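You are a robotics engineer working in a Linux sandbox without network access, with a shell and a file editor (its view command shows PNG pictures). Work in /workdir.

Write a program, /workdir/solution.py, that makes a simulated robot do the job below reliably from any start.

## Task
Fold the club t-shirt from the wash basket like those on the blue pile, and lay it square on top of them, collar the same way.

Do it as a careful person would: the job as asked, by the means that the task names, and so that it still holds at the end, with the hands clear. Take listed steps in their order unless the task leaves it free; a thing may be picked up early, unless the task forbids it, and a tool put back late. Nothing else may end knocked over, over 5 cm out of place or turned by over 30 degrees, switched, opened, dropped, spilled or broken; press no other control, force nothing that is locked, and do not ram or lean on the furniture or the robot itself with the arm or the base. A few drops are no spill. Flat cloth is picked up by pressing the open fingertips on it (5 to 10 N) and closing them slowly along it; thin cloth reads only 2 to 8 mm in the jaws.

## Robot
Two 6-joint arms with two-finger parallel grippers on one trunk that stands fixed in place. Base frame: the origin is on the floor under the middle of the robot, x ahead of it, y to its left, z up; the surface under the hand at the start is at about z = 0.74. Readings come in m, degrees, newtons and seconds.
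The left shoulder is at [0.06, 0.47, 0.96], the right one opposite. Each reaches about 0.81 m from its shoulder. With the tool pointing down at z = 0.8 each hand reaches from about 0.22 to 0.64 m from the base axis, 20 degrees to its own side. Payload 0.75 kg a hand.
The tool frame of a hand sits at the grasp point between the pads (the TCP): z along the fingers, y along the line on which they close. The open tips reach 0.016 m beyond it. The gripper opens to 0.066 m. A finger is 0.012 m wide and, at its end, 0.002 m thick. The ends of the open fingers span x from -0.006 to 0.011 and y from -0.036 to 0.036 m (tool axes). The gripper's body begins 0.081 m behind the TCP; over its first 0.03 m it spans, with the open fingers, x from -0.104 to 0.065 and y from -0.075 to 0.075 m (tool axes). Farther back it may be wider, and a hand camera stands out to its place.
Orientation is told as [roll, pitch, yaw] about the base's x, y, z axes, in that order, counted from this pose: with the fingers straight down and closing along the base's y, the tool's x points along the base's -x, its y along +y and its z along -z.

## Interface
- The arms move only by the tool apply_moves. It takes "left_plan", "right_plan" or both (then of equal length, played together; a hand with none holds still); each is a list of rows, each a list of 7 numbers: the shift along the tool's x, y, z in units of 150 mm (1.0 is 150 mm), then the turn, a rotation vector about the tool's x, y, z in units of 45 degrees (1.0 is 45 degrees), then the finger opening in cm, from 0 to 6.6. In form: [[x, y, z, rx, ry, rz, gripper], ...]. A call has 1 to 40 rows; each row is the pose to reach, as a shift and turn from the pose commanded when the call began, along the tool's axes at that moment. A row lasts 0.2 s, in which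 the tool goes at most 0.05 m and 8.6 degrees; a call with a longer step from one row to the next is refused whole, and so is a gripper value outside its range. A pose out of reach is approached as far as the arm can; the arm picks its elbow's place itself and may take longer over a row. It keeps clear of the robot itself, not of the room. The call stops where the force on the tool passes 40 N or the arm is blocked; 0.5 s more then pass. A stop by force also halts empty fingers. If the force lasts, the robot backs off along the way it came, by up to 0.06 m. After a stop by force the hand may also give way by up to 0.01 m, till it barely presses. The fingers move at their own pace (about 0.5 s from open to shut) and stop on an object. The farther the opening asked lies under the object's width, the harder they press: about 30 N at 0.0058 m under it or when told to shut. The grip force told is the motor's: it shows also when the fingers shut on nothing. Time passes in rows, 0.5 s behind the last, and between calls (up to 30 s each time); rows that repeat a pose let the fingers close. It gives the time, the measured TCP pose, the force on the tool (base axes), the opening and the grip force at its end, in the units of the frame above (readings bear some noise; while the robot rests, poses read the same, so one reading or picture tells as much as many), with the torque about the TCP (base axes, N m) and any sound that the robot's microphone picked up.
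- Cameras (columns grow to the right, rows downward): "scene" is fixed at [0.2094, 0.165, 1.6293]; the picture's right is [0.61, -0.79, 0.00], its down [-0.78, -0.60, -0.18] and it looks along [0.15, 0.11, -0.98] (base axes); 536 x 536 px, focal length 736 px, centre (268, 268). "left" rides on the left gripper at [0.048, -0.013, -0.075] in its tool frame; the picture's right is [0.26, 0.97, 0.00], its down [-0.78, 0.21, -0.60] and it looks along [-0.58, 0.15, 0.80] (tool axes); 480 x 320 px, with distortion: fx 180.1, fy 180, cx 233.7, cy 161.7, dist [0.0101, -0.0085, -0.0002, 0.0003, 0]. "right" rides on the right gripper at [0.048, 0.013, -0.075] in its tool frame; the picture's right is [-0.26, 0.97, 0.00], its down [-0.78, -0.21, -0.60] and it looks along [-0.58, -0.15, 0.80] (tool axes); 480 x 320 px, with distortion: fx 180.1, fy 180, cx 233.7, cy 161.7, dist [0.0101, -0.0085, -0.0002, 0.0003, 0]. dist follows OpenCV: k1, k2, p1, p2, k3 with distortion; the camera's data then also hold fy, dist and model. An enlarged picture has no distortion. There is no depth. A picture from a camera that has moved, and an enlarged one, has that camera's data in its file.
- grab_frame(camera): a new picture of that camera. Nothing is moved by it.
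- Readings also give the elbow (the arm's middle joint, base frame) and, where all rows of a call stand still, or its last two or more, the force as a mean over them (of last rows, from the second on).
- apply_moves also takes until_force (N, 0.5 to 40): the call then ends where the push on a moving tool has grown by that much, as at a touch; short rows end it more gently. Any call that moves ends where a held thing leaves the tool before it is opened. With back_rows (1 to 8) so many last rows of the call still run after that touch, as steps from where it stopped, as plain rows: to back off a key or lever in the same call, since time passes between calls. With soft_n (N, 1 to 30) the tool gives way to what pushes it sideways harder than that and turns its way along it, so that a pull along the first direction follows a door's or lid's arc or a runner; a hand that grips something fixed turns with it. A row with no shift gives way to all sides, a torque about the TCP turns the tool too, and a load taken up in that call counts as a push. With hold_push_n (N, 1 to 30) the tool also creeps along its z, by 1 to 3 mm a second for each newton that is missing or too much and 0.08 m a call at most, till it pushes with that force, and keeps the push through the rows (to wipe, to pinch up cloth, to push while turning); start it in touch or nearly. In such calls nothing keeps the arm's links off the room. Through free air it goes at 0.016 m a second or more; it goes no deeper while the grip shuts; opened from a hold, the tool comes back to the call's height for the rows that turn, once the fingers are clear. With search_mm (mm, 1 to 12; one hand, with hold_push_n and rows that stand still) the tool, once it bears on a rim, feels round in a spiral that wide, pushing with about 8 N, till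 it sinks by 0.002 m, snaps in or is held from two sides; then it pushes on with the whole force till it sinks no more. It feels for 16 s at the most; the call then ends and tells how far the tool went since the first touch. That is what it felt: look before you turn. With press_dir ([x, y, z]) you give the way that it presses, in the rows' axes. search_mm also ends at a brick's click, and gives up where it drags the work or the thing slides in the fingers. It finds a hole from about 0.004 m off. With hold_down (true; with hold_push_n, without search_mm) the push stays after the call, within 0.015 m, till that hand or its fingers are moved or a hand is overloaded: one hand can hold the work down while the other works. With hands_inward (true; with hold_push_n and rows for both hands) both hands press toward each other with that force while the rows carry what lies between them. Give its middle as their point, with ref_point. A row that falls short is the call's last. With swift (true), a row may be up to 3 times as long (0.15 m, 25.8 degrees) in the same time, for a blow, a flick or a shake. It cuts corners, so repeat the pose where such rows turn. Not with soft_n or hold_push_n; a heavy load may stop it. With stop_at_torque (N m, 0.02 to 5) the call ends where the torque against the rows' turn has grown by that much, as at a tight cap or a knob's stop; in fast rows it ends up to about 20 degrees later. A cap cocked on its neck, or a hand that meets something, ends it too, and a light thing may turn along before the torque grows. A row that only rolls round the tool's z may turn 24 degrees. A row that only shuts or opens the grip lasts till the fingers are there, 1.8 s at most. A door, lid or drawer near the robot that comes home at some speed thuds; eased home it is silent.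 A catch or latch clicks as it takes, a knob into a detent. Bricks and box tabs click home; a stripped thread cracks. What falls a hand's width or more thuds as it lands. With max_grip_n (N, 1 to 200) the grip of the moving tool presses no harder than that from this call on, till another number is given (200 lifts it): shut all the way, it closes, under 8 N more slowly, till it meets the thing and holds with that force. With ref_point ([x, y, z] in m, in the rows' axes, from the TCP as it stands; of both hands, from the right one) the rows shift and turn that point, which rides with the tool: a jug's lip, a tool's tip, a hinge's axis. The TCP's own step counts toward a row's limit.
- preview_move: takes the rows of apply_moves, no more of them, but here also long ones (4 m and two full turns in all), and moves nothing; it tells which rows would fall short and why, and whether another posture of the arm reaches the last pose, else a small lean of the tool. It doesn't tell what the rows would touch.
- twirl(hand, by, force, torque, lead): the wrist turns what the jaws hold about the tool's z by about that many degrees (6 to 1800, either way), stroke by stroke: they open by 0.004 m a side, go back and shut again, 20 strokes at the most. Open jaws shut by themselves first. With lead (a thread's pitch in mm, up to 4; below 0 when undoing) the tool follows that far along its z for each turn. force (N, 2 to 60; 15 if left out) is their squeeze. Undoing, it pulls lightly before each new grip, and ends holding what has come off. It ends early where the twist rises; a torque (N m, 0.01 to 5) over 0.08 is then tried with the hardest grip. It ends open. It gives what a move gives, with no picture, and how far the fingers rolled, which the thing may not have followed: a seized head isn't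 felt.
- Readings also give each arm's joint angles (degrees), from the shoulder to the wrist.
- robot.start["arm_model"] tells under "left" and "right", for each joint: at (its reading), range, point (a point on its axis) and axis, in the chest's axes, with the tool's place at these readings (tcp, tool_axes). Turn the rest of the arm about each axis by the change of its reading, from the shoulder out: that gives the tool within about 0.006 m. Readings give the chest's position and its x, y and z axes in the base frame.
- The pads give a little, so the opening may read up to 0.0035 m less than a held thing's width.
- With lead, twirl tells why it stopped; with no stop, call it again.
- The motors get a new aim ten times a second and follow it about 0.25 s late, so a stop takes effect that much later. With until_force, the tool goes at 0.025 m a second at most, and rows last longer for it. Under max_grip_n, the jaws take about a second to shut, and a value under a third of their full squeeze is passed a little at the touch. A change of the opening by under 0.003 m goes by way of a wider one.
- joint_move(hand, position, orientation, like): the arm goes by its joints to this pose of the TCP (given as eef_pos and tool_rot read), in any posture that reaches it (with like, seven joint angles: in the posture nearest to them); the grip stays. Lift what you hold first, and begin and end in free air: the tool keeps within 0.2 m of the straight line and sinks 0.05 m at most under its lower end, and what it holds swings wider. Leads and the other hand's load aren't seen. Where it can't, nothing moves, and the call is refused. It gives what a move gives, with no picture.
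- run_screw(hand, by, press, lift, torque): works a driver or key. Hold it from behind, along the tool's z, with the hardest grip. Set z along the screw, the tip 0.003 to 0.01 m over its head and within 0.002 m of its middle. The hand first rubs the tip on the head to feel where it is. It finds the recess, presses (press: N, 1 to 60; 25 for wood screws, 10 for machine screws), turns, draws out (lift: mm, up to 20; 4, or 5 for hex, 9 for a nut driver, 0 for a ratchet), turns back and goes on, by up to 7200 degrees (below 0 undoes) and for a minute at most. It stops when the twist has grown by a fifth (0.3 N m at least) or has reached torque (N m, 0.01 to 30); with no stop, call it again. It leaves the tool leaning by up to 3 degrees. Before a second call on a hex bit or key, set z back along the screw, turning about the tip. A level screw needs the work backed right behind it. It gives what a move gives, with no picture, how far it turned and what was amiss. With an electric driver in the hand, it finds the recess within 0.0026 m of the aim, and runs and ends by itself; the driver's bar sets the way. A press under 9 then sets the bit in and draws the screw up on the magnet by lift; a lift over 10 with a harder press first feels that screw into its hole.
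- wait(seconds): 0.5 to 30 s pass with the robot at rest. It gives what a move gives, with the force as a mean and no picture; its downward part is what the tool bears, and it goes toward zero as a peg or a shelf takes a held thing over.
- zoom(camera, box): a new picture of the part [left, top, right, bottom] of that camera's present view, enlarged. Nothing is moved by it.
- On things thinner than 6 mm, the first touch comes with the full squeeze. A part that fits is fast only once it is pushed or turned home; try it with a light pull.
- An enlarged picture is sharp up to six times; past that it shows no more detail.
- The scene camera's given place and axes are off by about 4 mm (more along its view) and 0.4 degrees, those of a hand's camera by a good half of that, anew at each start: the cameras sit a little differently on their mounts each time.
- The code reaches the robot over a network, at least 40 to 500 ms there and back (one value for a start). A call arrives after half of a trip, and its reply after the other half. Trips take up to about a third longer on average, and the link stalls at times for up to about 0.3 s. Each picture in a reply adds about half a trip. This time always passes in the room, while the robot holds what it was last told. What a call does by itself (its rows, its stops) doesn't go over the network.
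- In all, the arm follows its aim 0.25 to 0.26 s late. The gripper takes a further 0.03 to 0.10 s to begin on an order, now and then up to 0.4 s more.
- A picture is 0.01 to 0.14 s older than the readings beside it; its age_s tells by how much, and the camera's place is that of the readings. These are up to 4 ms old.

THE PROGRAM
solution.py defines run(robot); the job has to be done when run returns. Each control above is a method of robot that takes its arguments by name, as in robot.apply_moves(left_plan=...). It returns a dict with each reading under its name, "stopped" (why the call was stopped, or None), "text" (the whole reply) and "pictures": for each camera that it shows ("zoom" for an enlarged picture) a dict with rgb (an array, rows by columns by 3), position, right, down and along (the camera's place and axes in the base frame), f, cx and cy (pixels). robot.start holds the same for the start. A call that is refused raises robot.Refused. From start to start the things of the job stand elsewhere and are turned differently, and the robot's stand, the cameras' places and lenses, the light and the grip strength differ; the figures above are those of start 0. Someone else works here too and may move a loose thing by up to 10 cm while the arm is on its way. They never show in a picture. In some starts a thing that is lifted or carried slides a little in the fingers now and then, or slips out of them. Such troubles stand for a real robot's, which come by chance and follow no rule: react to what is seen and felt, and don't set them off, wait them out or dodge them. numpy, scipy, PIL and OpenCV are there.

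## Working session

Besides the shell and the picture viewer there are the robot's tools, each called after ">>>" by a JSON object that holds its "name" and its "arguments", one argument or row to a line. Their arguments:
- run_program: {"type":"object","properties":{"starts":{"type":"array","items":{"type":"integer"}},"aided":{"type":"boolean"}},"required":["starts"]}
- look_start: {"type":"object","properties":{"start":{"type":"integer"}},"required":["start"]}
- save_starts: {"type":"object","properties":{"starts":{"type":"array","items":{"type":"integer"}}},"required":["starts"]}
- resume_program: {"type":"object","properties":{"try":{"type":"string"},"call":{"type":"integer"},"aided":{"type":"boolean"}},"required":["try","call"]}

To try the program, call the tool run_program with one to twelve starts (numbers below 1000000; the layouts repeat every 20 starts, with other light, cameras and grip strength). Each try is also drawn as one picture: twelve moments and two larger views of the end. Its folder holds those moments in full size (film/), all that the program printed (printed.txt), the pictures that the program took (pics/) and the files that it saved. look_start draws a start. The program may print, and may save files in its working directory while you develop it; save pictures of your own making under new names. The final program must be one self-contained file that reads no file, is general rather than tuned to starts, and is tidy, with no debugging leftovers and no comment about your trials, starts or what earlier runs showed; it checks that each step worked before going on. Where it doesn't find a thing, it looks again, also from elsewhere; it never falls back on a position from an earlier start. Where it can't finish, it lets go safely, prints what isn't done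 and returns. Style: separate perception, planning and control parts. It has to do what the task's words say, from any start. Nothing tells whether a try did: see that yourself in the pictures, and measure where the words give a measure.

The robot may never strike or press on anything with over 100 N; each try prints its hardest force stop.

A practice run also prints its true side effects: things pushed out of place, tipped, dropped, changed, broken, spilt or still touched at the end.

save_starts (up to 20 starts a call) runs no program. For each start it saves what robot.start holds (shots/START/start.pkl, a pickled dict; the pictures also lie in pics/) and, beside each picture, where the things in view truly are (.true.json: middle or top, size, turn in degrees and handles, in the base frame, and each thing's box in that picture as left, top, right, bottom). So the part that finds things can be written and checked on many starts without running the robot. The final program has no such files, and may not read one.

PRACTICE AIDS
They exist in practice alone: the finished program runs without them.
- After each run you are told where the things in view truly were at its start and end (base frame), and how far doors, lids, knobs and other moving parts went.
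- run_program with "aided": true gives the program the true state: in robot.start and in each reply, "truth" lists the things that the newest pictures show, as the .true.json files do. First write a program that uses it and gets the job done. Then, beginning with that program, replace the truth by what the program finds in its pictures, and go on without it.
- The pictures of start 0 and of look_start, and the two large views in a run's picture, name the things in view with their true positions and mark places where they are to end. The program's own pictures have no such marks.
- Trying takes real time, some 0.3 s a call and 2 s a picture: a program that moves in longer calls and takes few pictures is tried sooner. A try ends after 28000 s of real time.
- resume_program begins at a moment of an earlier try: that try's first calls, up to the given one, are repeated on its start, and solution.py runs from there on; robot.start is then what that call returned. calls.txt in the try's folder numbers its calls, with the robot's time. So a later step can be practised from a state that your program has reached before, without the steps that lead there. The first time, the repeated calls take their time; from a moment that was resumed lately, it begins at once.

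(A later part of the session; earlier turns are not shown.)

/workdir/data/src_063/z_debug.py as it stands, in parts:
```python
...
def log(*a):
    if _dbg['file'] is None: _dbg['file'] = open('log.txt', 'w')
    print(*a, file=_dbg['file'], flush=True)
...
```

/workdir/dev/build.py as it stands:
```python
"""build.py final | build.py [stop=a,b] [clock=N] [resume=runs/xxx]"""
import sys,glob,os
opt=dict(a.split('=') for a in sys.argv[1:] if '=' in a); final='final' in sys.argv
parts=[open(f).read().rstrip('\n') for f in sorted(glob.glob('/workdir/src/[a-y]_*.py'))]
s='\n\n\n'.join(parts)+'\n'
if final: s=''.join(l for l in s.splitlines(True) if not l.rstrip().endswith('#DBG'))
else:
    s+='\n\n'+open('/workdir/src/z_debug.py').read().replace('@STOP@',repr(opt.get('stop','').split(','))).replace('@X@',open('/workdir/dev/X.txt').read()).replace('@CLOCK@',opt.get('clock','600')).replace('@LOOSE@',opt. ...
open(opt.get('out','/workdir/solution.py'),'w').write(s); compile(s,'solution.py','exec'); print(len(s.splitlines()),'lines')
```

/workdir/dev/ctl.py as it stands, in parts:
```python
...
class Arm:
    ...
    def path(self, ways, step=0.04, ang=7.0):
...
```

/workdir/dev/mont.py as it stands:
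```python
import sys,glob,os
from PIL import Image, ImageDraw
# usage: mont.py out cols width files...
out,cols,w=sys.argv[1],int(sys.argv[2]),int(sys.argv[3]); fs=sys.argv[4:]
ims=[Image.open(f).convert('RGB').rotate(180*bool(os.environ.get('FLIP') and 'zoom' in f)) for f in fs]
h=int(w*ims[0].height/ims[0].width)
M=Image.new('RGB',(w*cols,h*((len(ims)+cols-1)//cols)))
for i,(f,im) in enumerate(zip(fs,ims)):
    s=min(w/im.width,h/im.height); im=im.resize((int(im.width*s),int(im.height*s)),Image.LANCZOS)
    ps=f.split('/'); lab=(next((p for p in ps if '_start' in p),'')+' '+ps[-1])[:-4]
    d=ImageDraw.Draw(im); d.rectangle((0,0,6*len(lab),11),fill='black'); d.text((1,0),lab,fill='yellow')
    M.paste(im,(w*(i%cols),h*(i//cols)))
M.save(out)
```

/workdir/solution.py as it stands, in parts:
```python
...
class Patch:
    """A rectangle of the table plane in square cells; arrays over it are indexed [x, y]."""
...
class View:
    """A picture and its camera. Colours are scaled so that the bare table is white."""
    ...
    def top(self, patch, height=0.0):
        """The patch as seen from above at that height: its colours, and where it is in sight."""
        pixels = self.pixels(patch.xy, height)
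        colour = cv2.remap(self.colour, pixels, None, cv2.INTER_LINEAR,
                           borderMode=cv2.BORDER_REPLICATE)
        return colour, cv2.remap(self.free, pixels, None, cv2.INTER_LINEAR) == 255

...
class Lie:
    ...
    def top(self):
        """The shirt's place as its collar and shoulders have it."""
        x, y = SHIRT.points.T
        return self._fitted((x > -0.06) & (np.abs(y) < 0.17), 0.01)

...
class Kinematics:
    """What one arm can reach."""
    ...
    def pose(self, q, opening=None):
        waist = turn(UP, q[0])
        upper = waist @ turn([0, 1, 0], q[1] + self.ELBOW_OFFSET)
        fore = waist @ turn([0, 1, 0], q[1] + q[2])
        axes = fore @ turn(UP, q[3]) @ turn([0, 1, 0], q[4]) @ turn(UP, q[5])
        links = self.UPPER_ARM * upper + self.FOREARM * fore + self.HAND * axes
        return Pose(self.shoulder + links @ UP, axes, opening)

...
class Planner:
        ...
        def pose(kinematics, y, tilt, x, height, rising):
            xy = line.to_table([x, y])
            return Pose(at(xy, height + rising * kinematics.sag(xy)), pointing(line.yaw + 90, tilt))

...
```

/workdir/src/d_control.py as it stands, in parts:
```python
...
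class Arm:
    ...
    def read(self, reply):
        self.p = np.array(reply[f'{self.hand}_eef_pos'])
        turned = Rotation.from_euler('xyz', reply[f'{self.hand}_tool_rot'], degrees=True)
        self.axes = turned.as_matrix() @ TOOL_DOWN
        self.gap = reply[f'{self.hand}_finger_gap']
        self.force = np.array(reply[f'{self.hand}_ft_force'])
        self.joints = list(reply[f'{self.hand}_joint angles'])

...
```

```bash
cd /workdir; P=runs/064_start244/pics; Q=runs/064_start242/pics; python3 dev/mont.py /tmp/m.png 4 400 $P/173_right.png $P/174_zoom.png $P/177_right.png $P/178_zoom.png $Q/081_right.png $Q/094_right.png $Q/115_right.png $Q/129_right.png $Q/159_right.png $(ls runs/064_start242/film/* | sed -n '5p;6p;12p'); awk '/LIE SIDE\+1/{n++} /LIE DRAG -0.22 .*0.234|A 0.234/{n++} n==1' runs/064_start242/log.txt | cut -c1-130 | grep -v "^register" | sed 's/ q\[.*//' | head -32
```

```text
LIE SIDE+1 sc 1.01=0.92-0.02 sp 0.00 yaw -26 up 1 A 0.087|co 0.9 sh 0.9/1.0 sl 0.2/1.0|fl 0.0/0.8 he 0.4/0.4 TRUE [[0.263, 0.06, 0
  114.7 r [ 0.556 -0.125  0.868] e[-4  0 -8] F[0 0 0] tilt 16 gap 36.0
  114.7 l [0.27  0.054 0.867] e[ -4   6 -13] F[-1  3  1] tilt 4 gap 35.6
  115.8 r [ 0.556 -0.125  0.798] e[-3  0 -7] F[1 0 0] tilt 16 gap 36.0
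  115.8 l [0.27  0.054 0.797] e[-2  3 -4] F[1 0 0] tilt 4 gap 35.6
shift right [-0.008 -0.   ] 0.001
shift left [-0.    -0.008] 0.003
  117.5 r [ 0.551 -0.125  0.78 ] e[ 0 -3 -7] F[1 1 1] tilt 16 gap 36.0
  117.5 l [0.271 0.043 0.776] e[-1  9 -8] F[-1  3  0] tilt 4 gap 35.6
  118.5 r [ 0.549 -0.123  0.764] e[ 0 -5 -6] F[ 0 -1  1] tilt 16 gap 36.0
  118.5 l [0.271 0.037 0.759] e[ 1  7 -1] F[-1  4  8] tilt 4 gap 35.4
  119.4 r [ 0.549 -0.123  0.761] e[ 0 -5 -4] F[-3 -2  6] tilt 16 gap 35.9
  121.1 r [ 0.549 -0.123  0.761] e[-1 -4 -5] F[-1  0  4] tilt 16 gap 2.0
  121.1 l [0.271 0.037 0.759] e[-1  3 -1] F[-1  4  8] tilt 4 gap 2.9
  124.8 l [0.28  0.046 1.12 ] e[  4  -1 -23] F[ 0  1 -1] tilt 15 gap 2.8
  124.8 r [ 0.28  -0.301  1.19 ] e[ 4  1 -9] F[ 0  0 -2] tilt 15 gap 2.0
  128.9 l [0.56  0.046 0.77 ] e[ -9   1 -12] F[-4  4  2] tilt 20 gap 2.8
  128.9 r [ 0.664 -0.293  0.77 ] e[-9  3 -6] F[-5  0  6] tilt 14 gap 1.9
  131.9 l [0.551 0.075 0.89 ] e[ -2   1 -27] F[ 4 -3 -1] tilt 20 gap 49.9
  131.9 r [ 0.672 -0.321  0.89 ] e[ -6   1 -30] F[-1  0  0] tilt 15 gap 49.6
STEP spread at 131.9
  135.0 l [0.25 0.6  1.07] e[ 2 -3 -5] F[2 2 1] tilt 0 gap 35.9
  135.0 r [ 0.109 -0.275  1.459] e[-2  5  0] F[ 0 -1  2] tilt 61 gap 65.5
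  140.8 r [ 0.309 -0.4    1.466] e[ 1  1 -1] F[ 1 -1  2] tilt 65 gap 65.6
  143.9 r [ 0.304 -0.556  1.466] e[ 6 -1 -1] F[1 0 2] tilt 65 gap 65.5
  147.6 r [ 0.216 -0.263  1.466] e[ 5  0 -4] F[ 1  0 -1] tilt 65 gap 65.5
```

View /tmp/m.png

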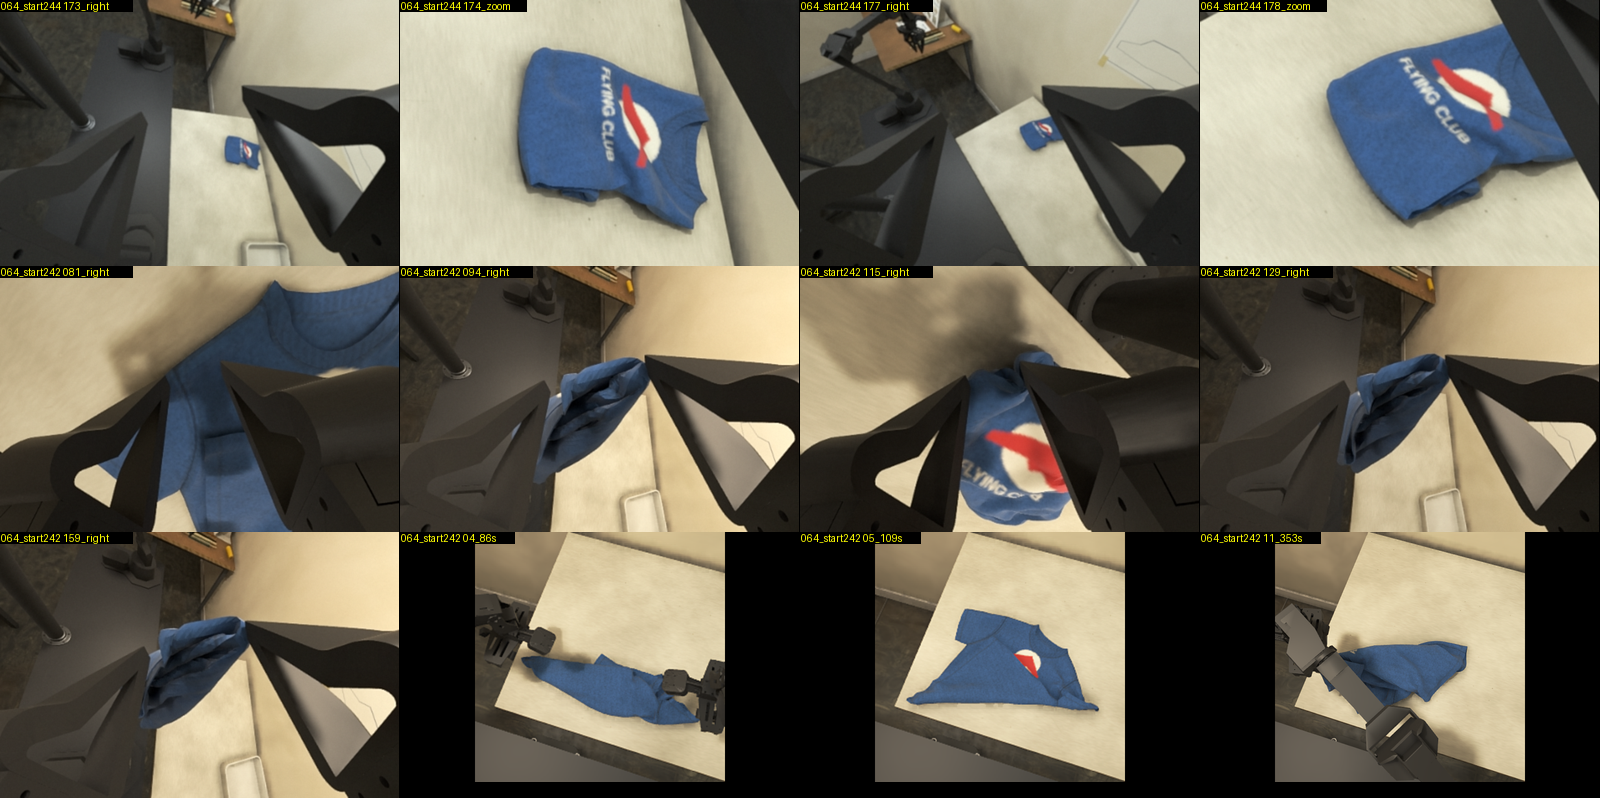

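```bash
cd /workdir; cat > dev/side.py <<'EOF'
import re,glob,sys
rows=[]
for d in sorted(glob.glob('/workdir/runs/0[5-9][0-9]_*')+glob.glob('/workdir/runs/1[0-9][0-9]_*')):
    if d.split('/')[-1]<sys.argv[1]: continue
    try: L=open(d+'/log.txt').read().splitlines()
    except: continue
    ev=[];cur=None
    for l in L:
        if l.startswith('LIE'):
            w=l.split(); cur=dict(act=w[1],sc=float(w[3].split('=')[0]),A=float(re.search(r' A ([.0-9]+)',l)[1]),up=re.search(r'up (\d)',l)[1],g={},F={}); ev.append(cur)
        elif l.startswith('SETBACK') and cur: cur['bad']=1
        elif l.startswith('STEP') : cur=None
        m=re.match(r'\s+[\d.]+ ([lr]) \[\s*(\S+)\s+(\S+)\s+([\d.]+)\s*\].* F\[\s*\S+\s+\S+\s+(\S+)\].* gap ([\d.]+)',l)
        if m and cur and float(m[6])<15:
            if float(m[4])>.9: cur['lift']=1
            elif not cur.get('lift'): cur['g'][m[1]]=m[6]; cur['F'][m[1]]=m[5]
    for a,b in zip(ev,ev[1:]):
        if a['act'].startswith('SIDE') and a['sc']+5*a['A']>1.45 and not a.get('bad'):
            rows.append((a['act'],a['up'],a['g'].get('l'),f"F{a['F'].get('l')} r{a['g'].get('r')} {d.split('/')[-1].replace('_start',' ')} {a['sc']} {a['A']} -> {b['sc']} {b['A']} {b['sc']+5*b['A']:.2f}"))
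for r in sorted(rows,key=lambda r:(r[0],r[1],str(r[2]))): print(*r)
EOF
python3 dev/side.py 051 | sed 's/0\./\./g'
```

```text
SIDE+1 0 3.8 F8 r4.0 057 223 .94 .137 -> 1.07 .126 1.70
SIDE+1 1 1.8 F5 r3.4 064 250 1.06 .128 -> .81 .126 1.44
SIDE+1 1 1.9 F2 r3.0 064 255 1.07 .126 -> 1.0 .124 1.62
SIDE+1 1 2.7 F5 r3.3 057 238 1.08 .126 -> 1.08 .131 1.74
SIDE+1 1 2.9 F7 r3.6 064 250 1.04 .117 -> .88 .116 1.46
SIDE+1 1 3.0 F6 r3.4 054 186 .96 .127 -> 1.07 .13 1.72
SIDE+1 1 3.0 F10 r6.0 057 229 1.04 .095 -> .9 .118 1.49
SIDE+1 1 3.2 F6 r1.9 054 180 1.02 .09 -> .81 .116 1.39
SIDE+1 1 3.2 F7 r3.0 054 181 1.06 .101 -> 1.05 .123 1.67
SIDE+1 1 3.4 F7 r5.7 064 250 1.07 .097 -> 1.02 .123 1.64
SIDE+1 1 3.5 F6 r6.9 054 185 .96 .123 -> 1.05 .129 1.70
SIDE+1 1 3.5 F8 r3.8 057 222 1.05 .092 -> .98 .12 1.58
SIDE+1 1 3.5 F4 r7.8 057 222 1.08 .129 -> 1.07 .125 1.70
SIDE+1 1 3.6 F6 r2.8 057 220 1.0 .091 -> .93 .122 1.54
SIDE+1 1 3.6 F7 r3.1 064 249 .98 .123 -> 1.0 .121 1.60
SIDE+1 1 3.7 F10 r2.9 054 182 1.05 .099 -> .95 .118 1.54
SIDE+1 1 3.7 F6 r3.0 056 202 1.04 .122 -> 1.08 .132 1.74
SIDE+1 1 4.2 F7 r3.4 057 220 1.08 .124 -> 1.07 .133 1.74
SIDE+1 1 5.8 F4 r3.2 064 244 1.05 .103 -> .51 .122 1.12
SIDE+1 1 6.0 F5 r4.2 064 244 1.07 .131 -> 1.07 .133 1.74
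SIDE+1 1 6.2 F8 r3.1 057 220 .96 .109 -> .94 .112 1.50
SIDE-1 0 7.8 F7 r3.3 054 183 .9 .115 -> .86 .117 1.45
SIDE-1 1 2.1 F4 r3.1 064 250 1.02 .123 -> 1.06 .128 1.70
SIDE-1 1 2.6 F7 r3.4 064 250 .88 .116 -> .93 .109 1.48
SIDE-1 1 3.0 F6 r3.3 057 229 .92 .123 -> .63 .113 1.20
SIDE-1 1 3.0 F8 r3.6 057 229 .92 .11 -> .43 .105 .96
SIDE-1 1 3.2 F8 r3.2 064 249 1.0 .121 -> 1.07 .125 1.70
SIDE-1 1 3.4 F7 r3.6 057 220 .94 .112 -> 1.08 .123 1.70
SIDE-1 1 3.6 F7 r4.2 057 220 .93 .122 -> 1.08 .124 1.70
SIDE-1 1 3.6 F8 r3.3 057 229 .9 .118 -> .72 .117 1.31
SIDE-1 1 3.8 F6 r3.0 064 255 .89 .118 -> 1.07 .126 1.70
SIDE-1 1 3.9 F8 r3.4 064 249 1.01 .125 -> .98 .123 1.59
SIDE-1 1 6.4 F5 r6.4 057 222 .98 .12 -> 1.08 .129 1.73
SIDE-1 1 7.5 F9 r3.6 057 238 .96 .117 -> 1.08 .126 1.71
```

```bash
cd /workdir; python3 dev/build.py clock=900 >/dev/null; cat > /tmp/ov.py <<'EOF'
import sys,os; sys.path.insert(0,'/workdir'); os.chdir('/tmp')
from solution import *
k=Kinematics('right'); ims=[]
for q in [(76,-19,32,0,106,142),(70,-19,32,0,106,142),(70,-19,32,0,106,136),(66,-17,32,0,104,136),(72,-19,32,0,103,136),(64,-17,32,0,104,130)]:
    P=k.pose(q); A=P.axes
    pic=dict(position=P.p+A@[.048,.013,-.075],right=A@[-.26,.97,0],down=A@[-.78,-.21,-.6],along=A@[-.58,-.15,.8],f=180,cx=233.7,cy=161.7,rgb=np.full((320,480,3),200))
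    v=View(pic,'right',6.6); pt=Patch((0,-1.0),(1.0,.5),.004)
    c,seen=v.top(pt); im=np.uint8(np.dstack([seen]*3)*150+60)
    x,y=pt.xy[...,0],pt.xy[...,1]
    for xx in (.18,.23,.78,.83): im[abs(x-xx)<.003]=(255,0,0)
    for yy in (.09,.39,-.05,-.45): im[abs(y-yy)<.003]=(0,0,255)
    im=np.ascontiguousarray(im[::-1,::-1]); cv2.putText(im,str(q)+str(v.position.round(2)),(2,12),0,.36,(0,255,0)); ims.append(im)
cv2.imwrite('/tmp/m.png',np.vstack([np.hstack(ims[:3]),np.hstack(ims[3:])]))
EOF
python3 /tmp/ov.py
```

```text
(no output)
```

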